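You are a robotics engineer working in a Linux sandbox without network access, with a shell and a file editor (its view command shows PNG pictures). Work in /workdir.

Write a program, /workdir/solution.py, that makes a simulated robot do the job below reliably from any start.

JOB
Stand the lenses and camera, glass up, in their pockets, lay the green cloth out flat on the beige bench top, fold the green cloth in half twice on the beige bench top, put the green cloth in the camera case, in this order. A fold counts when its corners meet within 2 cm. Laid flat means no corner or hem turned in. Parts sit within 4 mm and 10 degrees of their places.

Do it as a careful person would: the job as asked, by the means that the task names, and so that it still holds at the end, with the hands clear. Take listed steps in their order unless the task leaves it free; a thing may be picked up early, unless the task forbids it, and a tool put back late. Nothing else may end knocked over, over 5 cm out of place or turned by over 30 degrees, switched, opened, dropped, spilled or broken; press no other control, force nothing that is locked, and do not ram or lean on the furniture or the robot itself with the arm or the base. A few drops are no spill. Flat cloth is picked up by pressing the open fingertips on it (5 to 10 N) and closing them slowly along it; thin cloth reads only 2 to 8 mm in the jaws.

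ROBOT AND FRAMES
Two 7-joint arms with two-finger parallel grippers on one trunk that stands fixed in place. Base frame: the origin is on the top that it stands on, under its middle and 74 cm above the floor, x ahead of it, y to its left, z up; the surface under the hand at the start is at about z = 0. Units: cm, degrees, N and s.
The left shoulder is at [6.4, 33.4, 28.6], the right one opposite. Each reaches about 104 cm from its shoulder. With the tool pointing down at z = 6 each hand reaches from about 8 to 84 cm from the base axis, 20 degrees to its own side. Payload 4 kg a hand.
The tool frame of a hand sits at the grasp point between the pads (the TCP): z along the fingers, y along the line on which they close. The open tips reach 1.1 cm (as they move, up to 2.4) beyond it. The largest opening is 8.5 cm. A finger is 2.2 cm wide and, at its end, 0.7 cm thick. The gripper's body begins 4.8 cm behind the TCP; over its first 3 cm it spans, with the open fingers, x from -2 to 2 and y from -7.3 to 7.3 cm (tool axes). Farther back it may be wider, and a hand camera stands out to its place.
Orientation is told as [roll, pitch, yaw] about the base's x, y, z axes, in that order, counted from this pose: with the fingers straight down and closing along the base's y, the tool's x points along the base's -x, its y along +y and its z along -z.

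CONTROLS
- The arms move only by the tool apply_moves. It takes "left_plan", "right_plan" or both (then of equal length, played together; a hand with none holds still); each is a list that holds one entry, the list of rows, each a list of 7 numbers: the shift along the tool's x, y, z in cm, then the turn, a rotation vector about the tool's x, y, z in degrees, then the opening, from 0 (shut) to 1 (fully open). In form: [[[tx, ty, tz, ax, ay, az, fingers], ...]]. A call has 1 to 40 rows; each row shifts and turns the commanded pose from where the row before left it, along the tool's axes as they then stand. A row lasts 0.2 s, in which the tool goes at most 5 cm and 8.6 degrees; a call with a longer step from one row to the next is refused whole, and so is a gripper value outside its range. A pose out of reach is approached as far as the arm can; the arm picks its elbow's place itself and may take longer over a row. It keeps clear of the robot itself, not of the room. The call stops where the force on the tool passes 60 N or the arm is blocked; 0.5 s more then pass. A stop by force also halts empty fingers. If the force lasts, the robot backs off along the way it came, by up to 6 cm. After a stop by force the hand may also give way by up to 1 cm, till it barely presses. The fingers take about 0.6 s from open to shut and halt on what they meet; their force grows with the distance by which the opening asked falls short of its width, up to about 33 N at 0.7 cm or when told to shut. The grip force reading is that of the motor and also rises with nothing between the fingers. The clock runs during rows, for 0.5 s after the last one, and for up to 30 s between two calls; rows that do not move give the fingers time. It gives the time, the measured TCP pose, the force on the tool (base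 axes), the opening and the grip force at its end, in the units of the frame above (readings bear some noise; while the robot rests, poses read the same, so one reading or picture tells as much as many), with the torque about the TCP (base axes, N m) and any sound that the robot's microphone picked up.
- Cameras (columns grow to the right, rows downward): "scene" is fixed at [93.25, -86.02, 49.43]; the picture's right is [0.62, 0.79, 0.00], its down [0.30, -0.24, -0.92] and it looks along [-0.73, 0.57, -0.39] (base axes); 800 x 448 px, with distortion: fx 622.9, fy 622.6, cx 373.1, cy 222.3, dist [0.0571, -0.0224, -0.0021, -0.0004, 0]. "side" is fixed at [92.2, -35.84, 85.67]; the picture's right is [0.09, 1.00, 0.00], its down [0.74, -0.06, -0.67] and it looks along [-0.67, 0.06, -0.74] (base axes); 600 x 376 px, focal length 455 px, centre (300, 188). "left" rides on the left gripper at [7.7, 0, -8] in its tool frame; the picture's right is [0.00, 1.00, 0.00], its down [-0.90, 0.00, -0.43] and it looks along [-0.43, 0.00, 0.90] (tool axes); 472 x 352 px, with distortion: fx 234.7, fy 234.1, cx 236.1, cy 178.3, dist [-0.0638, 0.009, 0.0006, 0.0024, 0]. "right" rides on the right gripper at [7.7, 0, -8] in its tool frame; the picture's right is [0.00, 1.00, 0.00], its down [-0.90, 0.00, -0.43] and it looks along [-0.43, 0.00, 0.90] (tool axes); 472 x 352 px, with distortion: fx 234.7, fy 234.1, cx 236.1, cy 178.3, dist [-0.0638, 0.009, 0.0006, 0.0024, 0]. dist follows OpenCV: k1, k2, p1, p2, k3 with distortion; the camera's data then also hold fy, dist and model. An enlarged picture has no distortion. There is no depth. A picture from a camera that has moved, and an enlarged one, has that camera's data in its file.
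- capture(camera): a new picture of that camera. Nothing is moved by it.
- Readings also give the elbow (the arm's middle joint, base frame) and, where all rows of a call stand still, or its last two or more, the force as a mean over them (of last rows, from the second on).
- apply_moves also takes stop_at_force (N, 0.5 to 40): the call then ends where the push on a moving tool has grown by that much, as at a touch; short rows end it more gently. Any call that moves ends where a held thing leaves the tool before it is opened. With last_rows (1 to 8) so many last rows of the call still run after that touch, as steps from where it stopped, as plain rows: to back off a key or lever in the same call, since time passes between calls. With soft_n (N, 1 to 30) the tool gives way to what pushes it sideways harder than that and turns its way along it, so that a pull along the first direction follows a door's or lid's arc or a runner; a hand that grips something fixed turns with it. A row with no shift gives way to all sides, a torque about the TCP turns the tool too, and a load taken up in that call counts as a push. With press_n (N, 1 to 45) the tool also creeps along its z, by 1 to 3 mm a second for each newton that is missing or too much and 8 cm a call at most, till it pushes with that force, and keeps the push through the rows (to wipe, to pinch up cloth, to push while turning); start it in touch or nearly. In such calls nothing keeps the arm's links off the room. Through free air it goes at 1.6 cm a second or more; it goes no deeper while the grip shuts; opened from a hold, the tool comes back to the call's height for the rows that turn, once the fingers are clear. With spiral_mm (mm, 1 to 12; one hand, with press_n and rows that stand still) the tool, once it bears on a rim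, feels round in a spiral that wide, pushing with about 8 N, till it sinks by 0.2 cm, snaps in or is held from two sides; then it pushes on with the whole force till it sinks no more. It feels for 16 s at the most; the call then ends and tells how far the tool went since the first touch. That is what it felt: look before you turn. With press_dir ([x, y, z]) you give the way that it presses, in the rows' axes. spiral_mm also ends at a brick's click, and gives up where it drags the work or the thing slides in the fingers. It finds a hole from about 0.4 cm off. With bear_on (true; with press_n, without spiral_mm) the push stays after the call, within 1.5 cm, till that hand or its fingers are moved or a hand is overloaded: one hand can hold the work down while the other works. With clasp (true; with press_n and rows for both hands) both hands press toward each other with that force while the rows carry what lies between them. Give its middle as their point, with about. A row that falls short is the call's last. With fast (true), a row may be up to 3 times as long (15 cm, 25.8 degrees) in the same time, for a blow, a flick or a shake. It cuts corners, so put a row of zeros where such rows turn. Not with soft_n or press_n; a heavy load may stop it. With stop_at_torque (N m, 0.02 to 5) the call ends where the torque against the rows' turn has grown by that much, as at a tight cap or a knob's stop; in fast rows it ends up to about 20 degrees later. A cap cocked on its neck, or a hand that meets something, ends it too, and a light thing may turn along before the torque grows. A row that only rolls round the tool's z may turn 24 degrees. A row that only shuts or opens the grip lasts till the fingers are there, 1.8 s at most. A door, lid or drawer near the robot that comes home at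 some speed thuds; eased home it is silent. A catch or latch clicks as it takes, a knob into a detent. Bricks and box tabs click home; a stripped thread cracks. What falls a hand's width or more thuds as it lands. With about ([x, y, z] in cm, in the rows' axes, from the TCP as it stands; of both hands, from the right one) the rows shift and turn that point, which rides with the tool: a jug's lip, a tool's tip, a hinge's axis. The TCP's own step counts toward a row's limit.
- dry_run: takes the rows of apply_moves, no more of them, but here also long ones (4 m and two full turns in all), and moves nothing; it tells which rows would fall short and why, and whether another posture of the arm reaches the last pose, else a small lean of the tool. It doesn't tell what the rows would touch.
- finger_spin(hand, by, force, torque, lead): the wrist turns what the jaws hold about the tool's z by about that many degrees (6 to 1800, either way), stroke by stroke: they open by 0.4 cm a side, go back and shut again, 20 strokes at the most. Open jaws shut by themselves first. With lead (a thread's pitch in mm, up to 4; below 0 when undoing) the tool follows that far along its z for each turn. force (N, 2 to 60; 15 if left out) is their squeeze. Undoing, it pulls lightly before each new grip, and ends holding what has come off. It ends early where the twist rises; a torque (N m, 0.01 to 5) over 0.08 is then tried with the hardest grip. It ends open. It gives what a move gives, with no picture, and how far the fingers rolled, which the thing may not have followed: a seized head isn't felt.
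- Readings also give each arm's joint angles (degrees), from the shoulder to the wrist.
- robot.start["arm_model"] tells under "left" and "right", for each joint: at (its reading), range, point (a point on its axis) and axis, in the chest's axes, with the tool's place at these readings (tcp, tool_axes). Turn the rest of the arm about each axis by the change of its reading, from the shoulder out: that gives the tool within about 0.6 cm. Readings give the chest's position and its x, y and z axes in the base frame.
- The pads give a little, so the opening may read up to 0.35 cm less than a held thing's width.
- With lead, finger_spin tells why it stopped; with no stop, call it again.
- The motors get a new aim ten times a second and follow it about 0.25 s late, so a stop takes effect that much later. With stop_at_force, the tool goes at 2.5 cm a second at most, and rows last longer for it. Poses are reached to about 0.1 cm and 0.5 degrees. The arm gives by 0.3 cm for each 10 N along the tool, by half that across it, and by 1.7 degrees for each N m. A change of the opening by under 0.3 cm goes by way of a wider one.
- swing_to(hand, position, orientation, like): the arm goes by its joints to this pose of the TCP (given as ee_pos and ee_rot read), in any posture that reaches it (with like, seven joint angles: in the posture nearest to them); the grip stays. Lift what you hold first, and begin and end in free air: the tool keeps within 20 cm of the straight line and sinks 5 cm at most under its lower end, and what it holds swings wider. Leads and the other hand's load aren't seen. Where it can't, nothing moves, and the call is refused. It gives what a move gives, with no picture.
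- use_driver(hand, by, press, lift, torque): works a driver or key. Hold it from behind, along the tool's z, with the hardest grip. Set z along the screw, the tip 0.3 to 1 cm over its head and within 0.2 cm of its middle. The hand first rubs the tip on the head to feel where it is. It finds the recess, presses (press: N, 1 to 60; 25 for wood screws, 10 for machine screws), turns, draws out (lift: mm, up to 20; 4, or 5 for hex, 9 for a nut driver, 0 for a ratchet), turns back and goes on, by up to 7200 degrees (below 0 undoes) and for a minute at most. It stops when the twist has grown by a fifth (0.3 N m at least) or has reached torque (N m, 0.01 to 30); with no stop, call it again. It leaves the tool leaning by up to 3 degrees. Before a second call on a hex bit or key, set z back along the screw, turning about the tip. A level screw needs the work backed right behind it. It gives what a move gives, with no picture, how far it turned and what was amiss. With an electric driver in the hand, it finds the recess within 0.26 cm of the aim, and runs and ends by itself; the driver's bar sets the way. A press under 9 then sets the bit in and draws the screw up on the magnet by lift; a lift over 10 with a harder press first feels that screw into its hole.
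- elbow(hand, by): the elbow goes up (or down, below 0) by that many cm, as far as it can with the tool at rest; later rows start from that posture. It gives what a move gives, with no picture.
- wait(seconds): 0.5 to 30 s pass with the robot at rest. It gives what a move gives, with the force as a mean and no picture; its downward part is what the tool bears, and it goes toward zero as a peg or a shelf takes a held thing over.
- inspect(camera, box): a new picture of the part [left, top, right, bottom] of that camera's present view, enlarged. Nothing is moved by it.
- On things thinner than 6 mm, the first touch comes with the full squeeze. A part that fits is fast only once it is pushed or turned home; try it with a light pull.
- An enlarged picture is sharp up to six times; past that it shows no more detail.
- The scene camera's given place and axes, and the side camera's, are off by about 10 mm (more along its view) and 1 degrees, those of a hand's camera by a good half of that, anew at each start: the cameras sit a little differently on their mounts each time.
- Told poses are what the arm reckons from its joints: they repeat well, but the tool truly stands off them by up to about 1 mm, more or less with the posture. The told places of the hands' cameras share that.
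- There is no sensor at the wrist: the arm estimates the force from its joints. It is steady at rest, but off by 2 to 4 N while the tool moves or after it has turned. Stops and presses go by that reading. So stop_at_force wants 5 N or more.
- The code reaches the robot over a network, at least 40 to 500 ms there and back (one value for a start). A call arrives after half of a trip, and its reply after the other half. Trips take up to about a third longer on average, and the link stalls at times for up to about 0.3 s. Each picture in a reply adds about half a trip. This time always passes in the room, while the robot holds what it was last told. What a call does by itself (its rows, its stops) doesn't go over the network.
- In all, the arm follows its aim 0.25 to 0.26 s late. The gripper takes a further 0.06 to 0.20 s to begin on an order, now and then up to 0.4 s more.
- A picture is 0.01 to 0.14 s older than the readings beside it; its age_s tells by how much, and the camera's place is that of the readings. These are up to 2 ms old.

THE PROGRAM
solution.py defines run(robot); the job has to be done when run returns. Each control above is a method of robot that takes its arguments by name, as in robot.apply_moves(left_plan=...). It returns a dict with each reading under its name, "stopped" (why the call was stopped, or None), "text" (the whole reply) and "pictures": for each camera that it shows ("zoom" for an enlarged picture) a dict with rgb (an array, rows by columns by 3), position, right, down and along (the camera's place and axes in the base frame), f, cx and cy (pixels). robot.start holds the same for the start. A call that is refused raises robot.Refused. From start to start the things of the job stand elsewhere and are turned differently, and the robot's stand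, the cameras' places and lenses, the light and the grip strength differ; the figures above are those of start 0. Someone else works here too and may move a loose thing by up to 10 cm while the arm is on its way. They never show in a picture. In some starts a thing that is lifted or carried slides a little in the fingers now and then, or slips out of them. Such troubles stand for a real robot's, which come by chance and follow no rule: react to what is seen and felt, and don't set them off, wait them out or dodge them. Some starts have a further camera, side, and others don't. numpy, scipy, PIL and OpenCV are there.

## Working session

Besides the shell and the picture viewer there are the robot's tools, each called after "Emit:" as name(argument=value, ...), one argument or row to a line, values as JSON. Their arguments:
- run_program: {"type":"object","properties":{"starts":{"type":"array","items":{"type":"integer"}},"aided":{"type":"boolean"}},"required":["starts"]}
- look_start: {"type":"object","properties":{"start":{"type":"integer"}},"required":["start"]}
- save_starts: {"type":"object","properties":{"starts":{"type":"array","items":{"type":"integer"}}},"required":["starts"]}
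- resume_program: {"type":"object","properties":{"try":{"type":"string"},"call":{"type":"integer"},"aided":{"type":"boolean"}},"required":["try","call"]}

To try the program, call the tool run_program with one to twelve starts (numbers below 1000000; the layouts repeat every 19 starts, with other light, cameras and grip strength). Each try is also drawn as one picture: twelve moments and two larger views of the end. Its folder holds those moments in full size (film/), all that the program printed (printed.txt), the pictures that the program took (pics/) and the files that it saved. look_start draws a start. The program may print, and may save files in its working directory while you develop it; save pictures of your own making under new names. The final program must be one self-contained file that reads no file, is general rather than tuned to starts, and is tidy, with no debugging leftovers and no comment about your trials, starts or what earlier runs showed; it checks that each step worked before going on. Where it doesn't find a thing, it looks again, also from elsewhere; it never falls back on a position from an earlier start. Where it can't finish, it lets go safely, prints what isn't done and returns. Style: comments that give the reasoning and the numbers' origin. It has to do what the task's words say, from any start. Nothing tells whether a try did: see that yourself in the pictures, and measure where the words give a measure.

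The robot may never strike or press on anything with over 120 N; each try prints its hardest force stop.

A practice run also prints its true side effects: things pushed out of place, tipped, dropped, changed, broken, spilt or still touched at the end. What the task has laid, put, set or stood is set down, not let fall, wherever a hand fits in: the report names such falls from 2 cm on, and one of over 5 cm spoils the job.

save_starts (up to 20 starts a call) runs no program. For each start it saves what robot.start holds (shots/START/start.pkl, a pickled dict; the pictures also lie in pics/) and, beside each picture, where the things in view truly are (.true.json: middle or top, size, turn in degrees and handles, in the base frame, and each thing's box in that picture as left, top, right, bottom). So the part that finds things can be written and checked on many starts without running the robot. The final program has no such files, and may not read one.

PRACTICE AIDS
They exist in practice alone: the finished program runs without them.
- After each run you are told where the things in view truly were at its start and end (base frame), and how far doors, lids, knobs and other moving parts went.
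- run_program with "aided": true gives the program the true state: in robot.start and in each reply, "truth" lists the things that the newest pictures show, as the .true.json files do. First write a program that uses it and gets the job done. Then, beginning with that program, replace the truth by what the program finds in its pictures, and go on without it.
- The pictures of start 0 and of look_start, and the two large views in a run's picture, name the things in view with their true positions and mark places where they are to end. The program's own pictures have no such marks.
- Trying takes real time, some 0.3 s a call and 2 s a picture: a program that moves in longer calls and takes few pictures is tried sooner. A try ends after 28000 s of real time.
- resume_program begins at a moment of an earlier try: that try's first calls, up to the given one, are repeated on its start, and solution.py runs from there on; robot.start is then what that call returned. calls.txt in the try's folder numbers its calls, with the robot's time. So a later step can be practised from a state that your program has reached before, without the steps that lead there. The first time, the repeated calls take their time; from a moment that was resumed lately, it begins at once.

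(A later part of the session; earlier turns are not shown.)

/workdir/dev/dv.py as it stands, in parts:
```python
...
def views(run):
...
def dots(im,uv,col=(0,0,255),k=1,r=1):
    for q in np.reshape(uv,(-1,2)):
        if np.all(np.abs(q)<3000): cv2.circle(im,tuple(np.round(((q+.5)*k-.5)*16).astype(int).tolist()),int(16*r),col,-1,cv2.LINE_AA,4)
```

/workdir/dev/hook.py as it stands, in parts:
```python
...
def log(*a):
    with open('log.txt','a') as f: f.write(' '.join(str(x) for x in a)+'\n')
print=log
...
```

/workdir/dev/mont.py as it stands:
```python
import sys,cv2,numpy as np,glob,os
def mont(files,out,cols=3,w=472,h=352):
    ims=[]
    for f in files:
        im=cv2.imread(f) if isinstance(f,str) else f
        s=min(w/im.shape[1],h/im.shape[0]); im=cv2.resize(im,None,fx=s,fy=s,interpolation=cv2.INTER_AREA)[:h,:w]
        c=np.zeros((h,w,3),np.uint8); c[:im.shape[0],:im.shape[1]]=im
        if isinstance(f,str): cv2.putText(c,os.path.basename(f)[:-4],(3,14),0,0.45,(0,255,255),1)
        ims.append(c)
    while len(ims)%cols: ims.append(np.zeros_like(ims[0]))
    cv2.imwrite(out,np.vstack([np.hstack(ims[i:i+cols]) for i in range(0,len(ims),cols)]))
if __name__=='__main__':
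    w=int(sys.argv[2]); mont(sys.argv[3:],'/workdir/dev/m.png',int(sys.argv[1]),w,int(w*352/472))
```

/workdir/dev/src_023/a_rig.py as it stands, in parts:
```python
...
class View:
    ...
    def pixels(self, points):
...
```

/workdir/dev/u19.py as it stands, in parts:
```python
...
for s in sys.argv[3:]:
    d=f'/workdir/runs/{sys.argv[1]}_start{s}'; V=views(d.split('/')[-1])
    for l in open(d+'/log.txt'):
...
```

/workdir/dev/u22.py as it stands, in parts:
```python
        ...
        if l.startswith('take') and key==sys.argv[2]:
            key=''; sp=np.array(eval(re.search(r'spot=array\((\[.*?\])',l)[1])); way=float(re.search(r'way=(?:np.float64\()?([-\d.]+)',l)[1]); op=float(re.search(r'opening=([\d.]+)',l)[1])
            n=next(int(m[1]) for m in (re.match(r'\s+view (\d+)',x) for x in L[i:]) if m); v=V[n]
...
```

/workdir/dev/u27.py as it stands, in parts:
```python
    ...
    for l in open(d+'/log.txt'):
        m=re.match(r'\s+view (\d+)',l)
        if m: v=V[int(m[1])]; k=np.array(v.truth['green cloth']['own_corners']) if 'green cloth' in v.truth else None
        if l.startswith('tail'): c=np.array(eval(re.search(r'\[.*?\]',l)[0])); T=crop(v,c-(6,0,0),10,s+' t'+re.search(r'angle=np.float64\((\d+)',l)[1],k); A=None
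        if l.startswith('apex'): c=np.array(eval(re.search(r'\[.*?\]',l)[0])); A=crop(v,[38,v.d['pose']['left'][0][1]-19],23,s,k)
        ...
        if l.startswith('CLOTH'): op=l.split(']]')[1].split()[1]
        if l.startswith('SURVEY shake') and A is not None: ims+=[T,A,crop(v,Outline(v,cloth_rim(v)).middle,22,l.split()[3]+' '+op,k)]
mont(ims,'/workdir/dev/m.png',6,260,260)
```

View /workdir/dev/m.png

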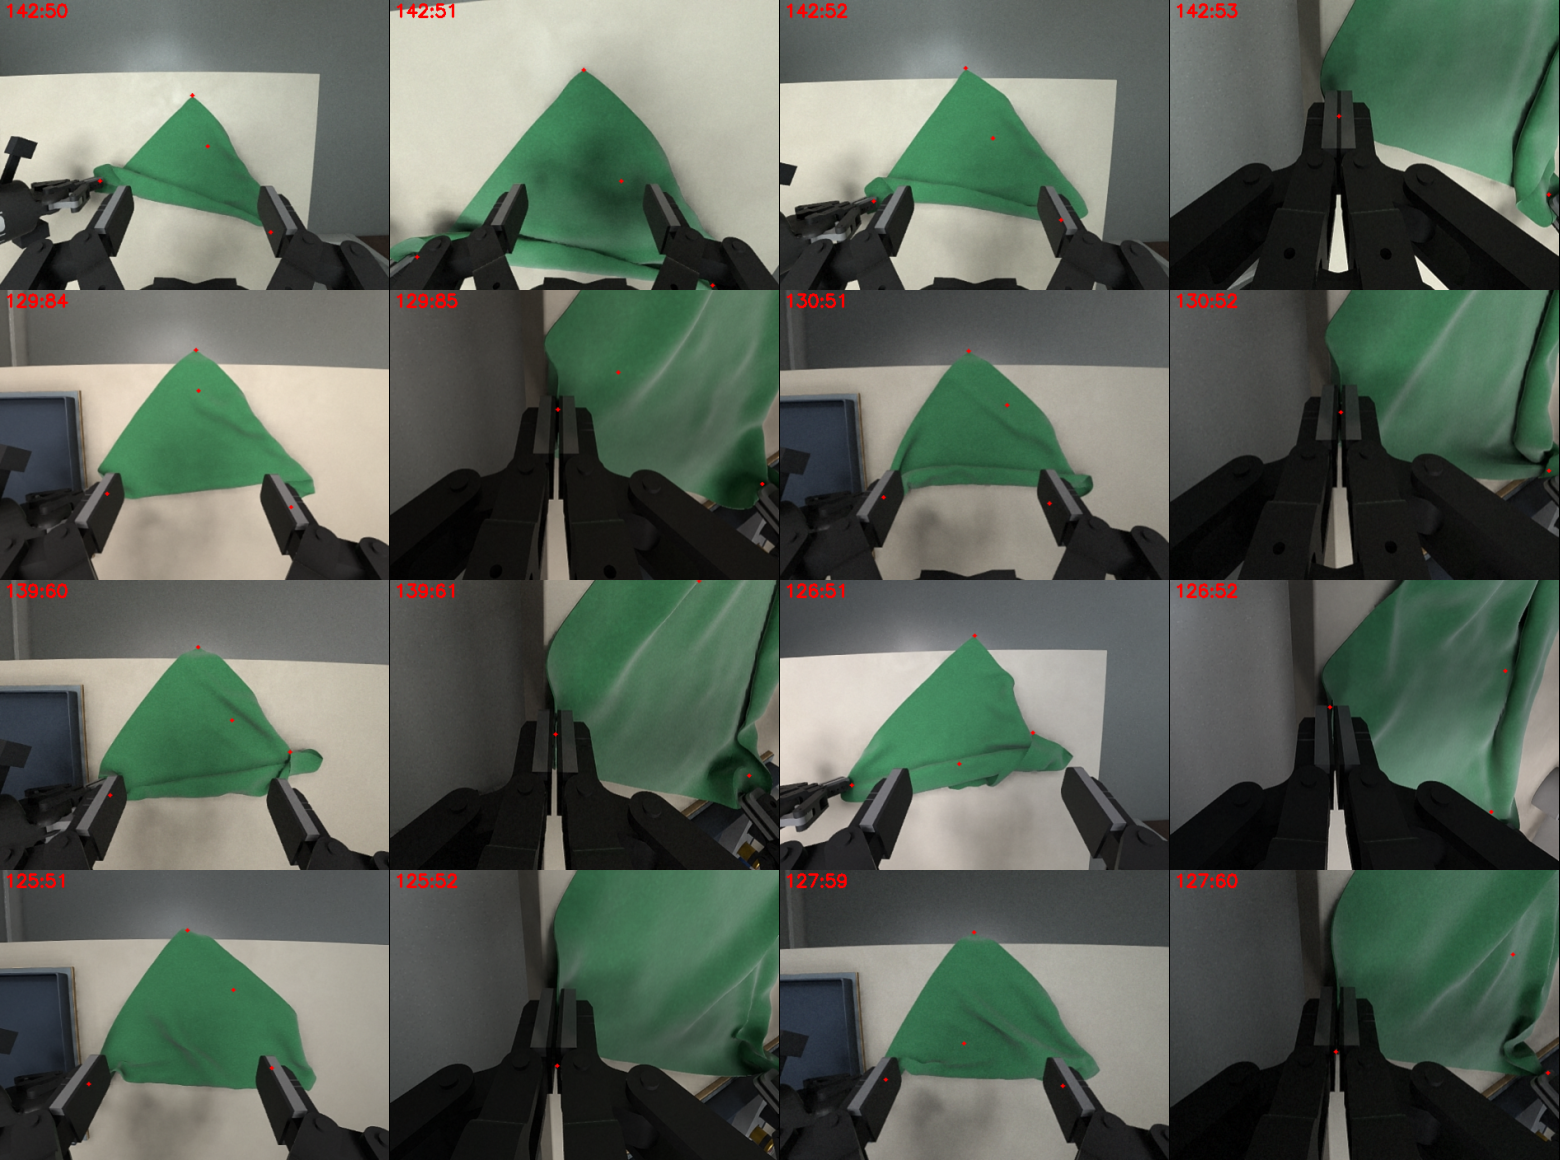

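```bash
cd /workdir/dev && cat > u30.py <<'E'
# per stage: each corner's height and distance from the line-fit corner, by role (A tail, B apex, C opposite A, D)
import sys,glob,re,numpy as np
for d in sorted(glob.glob(f'/workdir/runs/{sys.argv[1]}_start*')):
    L=open(d+'/log.txt').read().split('\n'); role=None; ap=False; print('==',d.split('start')[1])
    for i,l in enumerate(L):
        if l.startswith('CLOTH'): k=np.array(eval(l[6:l.index(']]')+2]))
        if l.startswith('tail'): ta=float(re.findall(r'angle=np.float64\(([\d.]+)',l)[0])
        if l.startswith('apex'): ap=True
        if l.startswith('CLAMP') and ap:
            ap=False; m=L[i+1]; k=np.array(eval(m[6:m.index(']]')+2])); B=k[:,0].argmax(); A=k[:,1].argmax(); role=[A,B,(A+2)%4,(B+2)%4]
            print('  tail %.0f'%ta,'role',role, 'dBD %.1f'%np.linalg.norm(k[B]-k[role[3]]),'zD',k[role[3],2])
        if l.startswith('SURVEY') and role:
            w=l.split(); c=np.array(eval(l[l.index('[['):]))
            if w[1] in('shake_out','lay_again','turn'):
                if float(w[7])<900: continue
                print('    %-5s>%s'%(w[1][:4],w[3]),*['%s %.1f/z%.1f '%(r,np.linalg.norm(c-k[j,:2],axis=1).min(),k[j,2]) for r,j in zip('ABCD',role)])
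            else:
                print('    %-5s>%s'%(w[1][:4],w[3]),*['%s %.1f/z%.1f '%(r,np.linalg.norm(c-k[j,:2],axis=1).min(),k[j,2]) for r,j in zip('ABCD',role)],' miss',w[5])
E
python3 u30.py 023 | sed 's/np.int64//g'; python3 u30.py 022 | sed 's/np.int64//g'
```

```text
== 124
  tail 70 role [(0), (1), (2), (3)] dBD 12.1 zD 0.1
    shak >1 A 1.1/z1.5  B 0.8/z0.6  C 0.1/z0.1  D 0.2/z0.1 
    turn >1 A 0.5/z1.5  B 0.7/z0.5  C 0.1/z0.1  D 0.1/z0.1 
    halv >2 A 0.4/z0.1  B 0.4/z0.2  C 0.1/z0.2  D 0.4/z0.1   miss 0.4
    quar >3 A 1.4/z0.8  B 1.1/z0.4  C 1.0/z0.5  D 1.6/z0.4   miss 1.4
    pack >0 A 1.9/z2.3  B 2.0/z1.5  C 1.6/z1.8  D 2.0/z1.7   miss 1.7
  tail 98 role [(0), (3), (2), (1)] dBD 6.1 zD 0.3
    shak >0 A 3.1/z0.1  B 0.5/z0.8  C 0.2/z0.9  D 1.0/z0.6 
    lay_ >1 A 0.9/z0.7  B 0.2/z0.1  C 0.8/z0.2  D 0.7/z0.1 
    halv >2 A 0.9/z0.8  B 0.7/z0.1  C 0.4/z0.1  D 0.8/z0.5   miss 0.9
    quar >3 A 3.9/z2.1  B 1.2/z0.2  C 1.1/z0.3  D 3.1/z1.2   miss 3.5
    pack >0 A 3.2/z3.2  B 2.5/z1.4  C 1.6/z1.4  D 2.8/z2.3   miss 2.8
== 125
  tail 61 role [(0), (1), (2), (3)] dBD 13.3 zD 0.1
    shak >0 A 0.1/z1.0  B 0.7/z1.1  C 0.1/z0.1  D 0.1/z0.1 
    lay_ >0 A 0.4/z0.1  B 0.1/z0.1  C 1.4/z1.4  D 1.8/z0.9 
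    lay_ >1 A 0.7/z0.6  B 1.1/z1.5  C 0.2/z0.1  D 1.1/z0.1 
    halv >2 A 0.1/z0.6  B 0.8/z0.1  C 0.3/z0.1  D 1.3/z0.5   miss 1.3
    quar >3 A 1.0/z1.0  B 1.5/z1.0  C 0.7/z0.2  D 1.7/z0.9   miss 1.7
  tail 104 role [(1), (2), (3), (0)] dBD 20.4 zD 1.0
    shak >0 A 4.6/z0.9  B 0.5/z0.1  C 0.6/z0.1  D 0.3/z0.1 
    lay_ >1 A 0.7/z0.1  B 0.2/z0.4  C 1.4/z0.9  D 0.4/z0.1 
    halv >2 A 1.2/z0.3  B 0.8/z1.1  C 1.0/z0.1  D 0.1/z0.5   miss 1.2
    quar >3 A 1.5/z0.7  B 0.8/z0.1  C 1.3/z0.8  D 1.0/z0.9   miss 1.3
    pack >4 A 1.9/z1.9  B 1.4/z1.4  C 1.4/z2.0  D 1.2/z2.0   miss 1.4
== 126
  tail 86 role [(0), (1), (2), (3)] dBD 21.9 zD 0.1
    shak >1 A 1.1/z1.2  B 1.2/z0.1  C 0.1/z0.1  D 0.1/z0.1 
    turn >1 A 1.0/z1.2  B 0.7/z0.1  C 0.2/z0.1  D 0.2/z0.1 
    halv >2 A 0.8/z0.1  B 0.9/z0.1  C 0.1/z0.1  D 0.4/z0.1   miss 0.3
    quar >0 A 1.6/z0.6  B 2.0/z0.9  C 1.9/z0.8  D 2.1/z0.6   miss 2.0
  tail 98 role [(2), (3), (0), (1)] dBD 10.7 zD 0.1
    shak >1 A 1.1/z1.7  B 0.3/z0.5  C 0.3/z1.0  D 0.4/z0.1 
    halv >2 A 0.2/z0.1  B 0.4/z0.1  C 0.4/z0.8  D 0.7/z0.2   miss 0.7
    quar >3 A 1.0/z0.2  B 1.4/z0.2  C 1.3/z0.1  D 1.2/z0.3   miss 1.4
    pack >0 A 1.5/z1.9  B 1.7/z1.5  C 2.1/z1.4  D 1.7/z2.0   miss 1.6
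== 127
  tail 55 role [(0), (1), (2), (3)] dBD 19.9 zD 0.1
    shak >1 A 1.0/z1.2  B 0.6/z0.2  C 0.2/z0.2  D 0.4/z0.1 
    halv >2 A 0.3/z0.1  B 0.4/z0.3  C 0.2/z0.4  D 0.6/z0.2   miss 0.5
    quar >3 A 1.4/z0.5  B 0.5/z0.2  C 0.2/z0.1  D 2.0/z0.7   miss 2.0
  tail 108 role [(3), (2), (1), (0)] dBD 29.7 zD 0.7
    shak >0 A 4.1/z0.1  B 0.8/z1.1  C 2.4/z1.3  D 1.9/z0.1 
    turn >0 A 4.8/z0.2  B 0.6/z1.0  C 2.5/z1.3  D 1.8/z0.1 
    lay_ >0 A 4.4/z2.3  B 1.0/z0.1  C 0.3/z0.1  D 0.4/z0.1 
  tail 90 role [(2), (3), (0), (1)] dBD 9.6 zD 0.1
    shak >0 A 3.5/z1.5  B 0.4/z0.1  C 0.3/z0.1  D 0.5/z0.1 
    lay_ >1 A 1.6/z2.0  B 0.0/z0.1  C 0.6/z0.8  D 1.0/z1.4 
    halv >2 A 1.8/z2.4  B 0.8/z0.1  C 0.5/z0.1  D 0.9/z0.1   miss 3.1
    quar >3 A 3.9/z1.7  B 0.6/z0.1  C 0.9/z0.4  D 1.6/z0.2   miss 3.8
    pack >0 A 3.8/z3.1  B 1.8/z1.6  C 1.5/z1.8  D 1.8/z1.4   miss 3.3
== 128
  tail 95 role [(0), (1), (2), (3)] dBD 11.9 zD 0.1
    shak >0 A 4.2/z2.4  B 0.3/z0.1  C 0.3/z0.1  D 0.1/z0.1 
    lay_ >0 A 0.2/z0.4  B 0.2/z0.2  C 2.0/z0.4  D 2.5/z0.1 
    lay_ >1 A 0.4/z0.1  B 0.8/z0.4  C 0.2/z0.1  D 0.5/z0.1 
    halv >2 A 0.1/z0.1  B 0.7/z0.3  C 0.4/z0.3  D 0.4/z0.2   miss 0.4
    quar >3 A 0.9/z1.1  B 1.1/z0.2  C 0.7/z0.1  D 0.6/z1.2   miss 1.2
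    pack >4 A 1.2/z2.0  B 1.3/z1.4  C 1.3/z1.4  D 1.1/z2.1   miss 1.2
== 129
  tail 97 role [(0), (1), (2), (3)] dBD 7.3 zD 0.1
    shak >1 A 2.4/z2.4  B 0.2/z0.1  C 0.2/z0.3  D 0.3/z0.1 
    halv >2 A 0.4/z0.1  B 0.5/z0.9  C 0.2/z1.2  D 0.5/z0.1   miss 0.6
    quar >3 A 0.9/z0.2  B 1.5/z0.1  C 1.1/z0.1  D 0.5/z0.3   miss 1.3
  tail 114 role [(0), (3), (2), (1)] dBD 3.7 zD 0.5
    shak >1 A 0.9/z0.9  B 0.4/z1.1  C 0.4/z0.1  D 0.3/z0.8 
    halv >2 A 0.5/z0.1  B 0.3/z0.1  C 0.6/z0.2  D 0.3/z1.0   miss 0.9
    quar >3 A 1.7/z0.4  B 1.1/z1.0  C 0.9/z0.4  D 1.3/z1.4   miss 1.6
    pack >4 A 1.6/z1.5  B 1.3/z2.4  C 1.3/z1.4  D 1.8/z2.4   miss 1.7
== 130
  tail 96 role [(0), (1), (2), (3)] dBD 11.9 zD 0.1
    shak >0 A 1.8/z0.1  B 1.5/z0.1  C 0.3/z0.1  D 0.1/z0.1 
    lay_ >1 A 0.4/z0.2  B 1.2/z0.8  C 0.5/z1.0  D 0.9/z1.2 
    halv >2 A 0.4/z0.4  B 1.3/z0.9  C 0.4/z0.1  D 0.6/z0.1   miss 1.3
    quar >3 A 0.9/z1.2  B 0.6/z0.1  C 0.9/z0.6  D 1.1/z0.6   miss 1.2
    pack >4 A 1.3/z2.8  B 2.5/z1.3  C 1.6/z2.7  D 1.4/z2.7   miss 2.3
== 135
  tail 85 role [(0), (1), (2), (3)] dBD 11.5 zD 0.1
    shak >1 A 0.4/z0.7  B 1.3/z0.8  C 0.3/z0.1  D 0.2/z0.1 
    turn >1 A 0.3/z0.6  B 1.1/z0.8  C 0.3/z0.1  D 0.1/z0.1 
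    halv >2 A 0.2/z0.1  B 1.4/z0.4  C 0.3/z0.1  D 0.1/z0.1   miss 1.2
    quar >3 A 0.9/z0.5  B 0.9/z0.5  C 0.7/z0.7  D 1.1/z0.6   miss 1.0
    pack >4 A 1.3/z1.5  B 1.7/z1.4  C 1.3/z1.7  D 1.4/z1.6   miss 1.3
== 136
  tail 97 role [(0), (1), (2), (3)] dBD 10.6 zD 0.1
    shak >0 A 3.1/z1.7  B 0.3/z0.3  C 0.0/z0.1  D 4.8/z0.2 
    turn >0 A 2.9/z1.7  B 0.2/z0.3  C 0.2/z0.1  D 5.0/z0.3 
    lay_ >1 A 1.3/z1.2  B 1.0/z0.4  C 1.2/z1.5  D 0.3/z0.1 
    halv >2 A 1.9/z1.5  B 1.5/z0.4  C 0.8/z0.1  D 1.0/z0.1   miss 1.2
    quar >0 A 1.5/z0.1  B 1.5/z0.2  C 1.6/z0.9  D 1.5/z0.8   miss 1.7
  tail 106 role [(3), (2), (1), (0)] dBD 3.9 zD 0.1
    shak >0 A 5.9/z0.2  B 0.9/z0.4  C 0.8/z0.1  D 0.4/z1.0 
    lay_ >1 A 0.4/z0.1  B 0.5/z0.1  C 0.5/z0.9  D 0.4/z0.1 
    halv >2 A 0.8/z0.2  B 0.5/z0.3  C 0.1/z0.1  D 0.4/z0.1   miss 0.6
    quar >3 A 1.3/z0.6  B 0.8/z0.1  C 0.8/z1.0  D 1.3/z0.6   miss 1.1
    pack >4 A 1.8/z1.7  B 1.6/z1.4  C 1.3/z2.1  D 1.7/z1.6   miss 1.3
== 138
  tail 96 role [(0), (3), (2), (1)] dBD 11.3 zD 0.1
    shak >0 A 0.9/z2.2  B 0.4/z0.2  C 0.1/z0.1  D 0.2/z0.2 
    lay_ >0 A 0.5/z1.0  B 0.4/z0.1  C 0.8/z1.0  D 1.0/z0.1 
    lay_ >1 A 0.5/z0.4  B 0.9/z0.9  C 0.1/z0.6  D 1.0/z2.0 
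    halv >2 A 0.1/z0.7  B 0.5/z0.1  C 0.3/z0.6  D 1.7/z2.0   miss 2.1
    quar >3 A 1.2/z0.8  B 0.9/z0.8  C 2.6/z0.1  D 2.8/z1.6   miss 3.4
  tail 100 role [(1), (2), (3), (0)] dBD 5.5 zD 0.1
    shak >1 A 1.5/z0.1  B 0.7/z0.8  C 0.1/z0.1  D 0.1/z0.8 
    halv >2 A 0.4/z0.7  B 0.0/z0.1  C 0.8/z0.2  D 0.3/z1.0   miss 0.8
    quar >3 A 2.1/z0.9  B 1.3/z0.9  C 1.5/z1.0  D 1.3/z1.4   miss 1.9
    pack >0 A 2.3/z2.3  B 2.0/z2.2  C 1.9/z2.1  D 1.7/z2.8   miss 2.3
  tail 110 role [(2), (1), (0), (3)] dBD 11.2 zD 0.3
    shak >0 A 3.2/z1.1  B 3.1/z2.5  C 0.1/z0.1  D 0.1/z0.5 
== 139
  tail 87 role [(0), (1), (2), (3)] dBD 14.4 zD 0.1
    shak >0 A 6.5/z0.1  B 1.6/z0.2  C 0.1/z0.1  D 0.0/z0.1 
    lay_ >1 A 0.3/z0.1  B 1.2/z1.0  C 0.5/z0.4  D 0.5/z0.9 
    halv >2 A 0.3/z0.3  B 1.4/z1.2  C 0.3/z0.5  D 0.2/z0.1   miss 1.5
    quar >3 A 1.2/z1.3  B 1.2/z0.1  C 1.6/z0.1  D 2.0/z0.4   miss 1.9
    pack >0 A 2.0/z3.1  B 3.5/z1.3  C 2.3/z2.5  D 2.6/z2.5   miss 2.6
  tail 91 role [(2), (3), (0), (1)] dBD 21.8 zD 2.2
    shak >0 A 1.8/z1.2  B 0.5/z0.7  C 0.1/z0.5  D 0.5/z0.1 
    lay_ >1 A 0.4/z0.7  B 0.7/z0.1  C 0.7/z0.1  D 1.8/z0.9 
    halv >2 A 0.4/z1.2  B 1.0/z0.1  C 0.5/z0.1  D 1.1/z0.1   miss 1.4
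    quar >3 A 1.5/z1.6  B 1.3/z0.1  C 1.5/z0.3  D 3.3/z0.3   miss 2.4
    pack >0 A 1.7/z2.4  B 2.1/z1.4  C 2.1/z1.4  D 3.7/z1.6   miss 2.6
== 142
  tail 98 role [(0), (1), (2), (3)] dBD 13.3 zD 0.1
  tail 106 role [(0), (1), (2), (3)] dBD 26.7 zD 0.1
  tail 96 role [(2), (1), (0), (3)] dBD 2.3 zD -0.3
== 112
  tail 59 role [(0), (1), (2), (3)] dBD 12.6 zD 0.1
    shak >1 A 0.2/z0.6  B 1.8/z1.2  C 0.4/z0.1  D 0.1/z0.1 
    halv >2 A 0.2/z0.8  B 0.4/z0.1  C 0.5/z0.1  D 0.4/z0.8   miss 0.3
    quar >3 A 1.7/z1.1  B 1.1/z1.3  C 0.6/z0.5  D 1.8/z1.2   miss 1.5
    pack >4 A 1.6/z2.2  B 1.1/z2.4  C 0.7/z1.7  D 1.8/z2.2   miss 1.2
== 113
  tail 79 role [(0), (1), (2), (3)] dBD 10.1 zD 0.1
    shak >1 A 1.7/z1.3  B 0.2/z0.1  C 0.1/z0.1  D 0.3/z0.1 
    halv >2 A 0.6/z0.1  B 0.6/z0.2  C 0.2/z0.3  D 0.7/z0.1   miss 0.5
    quar >3 A 1.3/z0.3  B 0.3/z0.2  C 0.2/z0.1  D 0.9/z0.3   miss 1.1
    pack >4 A 1.2/z1.7  B 0.2/z1.5  C 0.2/z1.4  D 1.1/z1.7   miss 1.2
== 114
  tail 76 role [(0), (1), (2), (3)] dBD 13.1 zD 0.1
    shak >1 A 0.6/z0.4  B 1.9/z1.0  C 0.5/z0.1  D 0.1/z0.1 
    halv >2 A 0.5/z0.1  B 0.5/z0.1  C 0.4/z0.1  D 0.6/z0.2   miss 0.5
    quar >3 A 0.8/z0.9  B 0.6/z0.9  C 0.1/z0.1  D 0.7/z1.0   miss 1.0
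    pack >4 A 0.6/z1.9  B 0.6/z1.9  C 0.3/z1.4  D 0.8/z2.0   miss 1.0
== 115
  tail 81 role [(0), (1), (2), (3)] dBD 7.9 zD 0.1
    shak >0 A 0.8/z0.1  B 2.3/z1.5  C 0.0/z0.3  D 0.0/z0.1 
    lay_ >1 A 0.4/z0.5  B 1.1/z0.7  C 0.4/z0.1  D 0.8/z1.2 
    halv >2 A 0.4/z0.6  B 1.3/z0.7  C 0.4/z0.1  D 0.2/z0.1   miss 1.2
    quar >3 A 2.9/z0.5  B 2.0/z0.1  C 1.2/z1.0  D 2.7/z0.4   miss 3.1
    pack >0 A 2.2/z1.7  B 1.5/z1.4  C 0.9/z2.0  D 2.4/z1.7   miss 2.7
== 116
  tail 76 role [(0), (1), (2), (3)] dBD 13.1 zD 0.1
    shak >0 A 2.0/z0.2  B 2.9/z1.2  C 0.1/z0.1  D 0.1/z0.1 
    lay_ >1 A 0.3/z0.1  B 0.7/z0.1  C 1.1/z1.3  D 0.9/z1.6 
    halv >2 A 0.5/z0.2  B 1.4/z0.2  C 0.3/z0.1  D 0.3/z0.1   miss 1.6
    quar >0 A 3.3/z1.5  B 2.6/z0.8  C 1.7/z1.4  D 4.0/z0.3   miss 3.1
== 117
  tail 100 role [(0), (1), (2), (3)] dBD 16.1 zD 0.1
    shak >0 A 3.6/z1.4  B 0.3/z0.1  C 0.1/z0.1  D 2.9/z1.1 
== 118
  tail 98 role [(0), (1), (2), (3)] dBD 7.5 zD 0.2
    shak >0 A 0.5/z0.5  B 3.1/z2.0  C 0.3/z0.1  D 0.1/z0.1 
    lay_ >1 A 0.3/z0.1  B 0.5/z0.1  C 0.6/z1.0  D 0.9/z0.3 
    halv >2 A 0.3/z0.4  B 0.9/z0.2  C 0.1/z0.1  D 0.5/z0.2   miss 0.9
    quar >3 A 1.0/z1.1  B 0.7/z0.1  C 0.7/z0.5  D 1.3/z0.9   miss 1.2
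    pack >0 A 1.4/z2.5  B 0.9/z1.4  C 0.9/z2.0  D 1.6/z2.3   miss 1.2
== 119
  tail 95 role [(0), (3), (2), (1)] dBD 9.2 zD 0.1
    shak >0 A 1.8/z0.8  B 2.1/z1.3  C 0.4/z0.1  D 1.5/z0.1 
    lay_ >0 A 3.3/z0.8  B 0.3/z0.1  C 0.6/z0.1  D 4.1/z1.3 
    lay_ >0 A 1.8/z0.1  B 1.6/z1.2  C 0.4/z0.2  D 2.0/z0.1 
  tail 121 role [(1), (0), (3), (2)] dBD 9.5 zD 0.3
    shak >0 A 3.4/z1.3  B 0.7/z0.9  C 1.2/z1.2  D 0.4/z0.2 
== 120
  tail 105 role [(0), (1), (2), (3)] dBD 13.4 zD 0.1
    shak >0 A 2.4/z1.0  B 0.4/z0.3  C 0.5/z0.1  D 0.4/z0.1 
== 121
  tail 93 role [(0), (1), (2), (3)] dBD 19.0 zD 0.2
    shak >1 A 0.9/z1.1  B 0.6/z0.1  C 0.2/z0.1  D 0.4/z0.1 
    halv >2 A 0.1/z0.1  B 0.6/z0.3  C 0.3/z0.4  D 0.7/z0.2   miss 0.6
    quar >3 A 0.7/z0.3  B 0.5/z0.2  C 0.1/z0.1  D 0.9/z0.4   miss 0.8
    pack >4 A 0.9/z1.6  B 0.6/z1.5  C 0.5/z1.4  D 1.2/z1.7   miss 1.3
== 122
  tail 96 role [(0), (1), (2), (3)] dBD 14.0 zD 0.1
    shak >1 A 0.9/z0.7  B 0.1/z0.1  C 0.1/z0.2  D 0.3/z0.1 
    halv >2 A 0.2/z0.1  B 0.8/z0.2  C 0.3/z0.3  D 0.5/z0.1   miss 0.5
    quar >3 A 0.9/z0.3  B 0.5/z0.2  C 0.1/z0.1  D 0.7/z0.3   miss 0.9
    pack >4 A 0.8/z1.6  B 0.4/z1.5  C 0.1/z1.4  D 0.8/z1.6   miss 0.8
== 123
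```

```bash
cd /workdir/dev && cat u27.py; cat > u31.py <<'E'
# shake-outs: tail close look, triangle (enhanced), result's near-left corner
from dv import *
import re,glob
ims=[]
def crop(v,c,h,S=260,enh=1):
    im=v.rgb[:,:,::-1].astype(np.float32); s=S/(2*h)
    im=cv2.warpAffine(im,np.array([[s,0,S/2-s*c[0]],[0,s,S/2-s*c[1]]]),(S,S),flags=cv2.INTER_CUBIC)
    g=im[...,1]; m=(g>im[...,2]*1.25)&(g>im[...,0]); med=np.median(g[m]) if m.any() else 100
    b=cv2.GaussianBlur(im,(0,0),1.2)
    return np.clip((b*(130/med)-np.array([70,130,50]))*2.2+np.array([70,130,50]),0,255).astype(np.uint8),s
for a in sys.argv[2:]:
    s,which=a.split(':'); which=[int(w) for w in which]
    d=f'/workdir/runs/{sys.argv[1]}_start{s}'; V=views(d.split('/')[-1]); cnt=-1; st=None
    for l in open(d+'/log.txt'):
        m=re.match(r'\s+view (\d+)',l)
        if m: n=int(m[1])
        if l.startswith('CLOTH'): k=np.array(eval(l[6:l.index(']]')+2]))
        if l.startswith('tail'): tp=np.array(eval(re.findall(r'array\((\[.*?\])',l)[0])); tn=n+1; ta=re.findall(r'angle=np.float64\((\d+)',l)[0]
        if l.startswith('pinch left'): w=l.split()[2]
        if l.startswith('apex'): an=n+1; st=1
        if l.startswith('SURVEY shake') and st:
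            st=None
            if float(l.split()[7])<900: continue
            cnt+=1
            if cnt not in which: continue
            im,_=crop(V[tn],V[tn].pixels(tp),110); cv2.putText(im,f'{s}.{cnt} t{ta} w{w}',(5,20),0,.6,(0,0,255),2); ims.append(im)
            ims.append(crop(V[an],np.array([236,176]),176)[0])
            v=V[n]; A=k[(k[:,1]-k[:,0]).argmax()]; c=v.pixels(A); im,sc=crop(v,c+(15,-15),45); dots(im,np.array([[130-15*sc,130+15*sc]]),(0,0,255),r=3); ims.append(im)
mont(ims,'/workdir/dev/m.png',6,260,260)
E
python3 u31.py 023 124:0 128:0 125:0 136:0 126:0 139:0 127:0 130:0 135:0 138:0 129:01
```

```text
# per shake-out: tail view, apex view, result
from dv import *
import re
ims=[]
def crop(v,c,half,txt,k=None):
    im=ortho(v,c,half,130/half)[::-1,::-1].copy(); im=cv2.resize(im,(260,260)); g=greenness(v)>.18
    im=np.clip((im*(150/np.median(v.rgb[g][:,1]))-100)*1.6+100,0,255).astype(np.uint8)
    if k is not None:
        q=v.on_plane(v.pixels(k),0); dots(im,130-(q[:,1::-1]-np.array(c)[1::-1])*130/half,(0,0,255),r=2)
    cv2.putText(im,txt,(3,16),0,.55,(0,0,255),2); return im
for a in sys.argv[1:]:
  for d in sorted(glob.glob('/workdir/runs/'+a)):
    s=d.split('start')[1]; V=views(d.split('/')[-1]); T=A=None
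    for l in open(d+'/log.txt'):
        m=re.match(r'\s+view (\d+)',l)
        if m: v=V[int(m[1])]; k=np.array(v.truth['green cloth']['own_corners']) if 'green cloth' in v.truth else None
        if l.startswith('tail'): c=np.array(eval(re.search(r'\[.*?\]',l)[0])); T=crop(v,c-(6,0,0),10,s+' t'+re.search(r'angle=np.float64\((\d+)',l)[1],k); A=None
        if l.startswith('apex'): c=np.array(eval(re.search(r'\[.*?\]',l)[0])); A=crop(v,[38,v.d['pose']['left'][0][1]-19],23,s,k)
        if l.startswith('Looking'): A=None
        if l.startswith('CLOTH'): op=l.split(']]')[1].split()[1]
        if l.startswith('SURVEY shake') and A is not None: ims+=[T,A,crop(v,Outline(v,cloth_rim(v)).middle,22,l.split()[3]+' '+op,k)]
mont(ims,'/workdir/dev/m.png',6,260,260)
```

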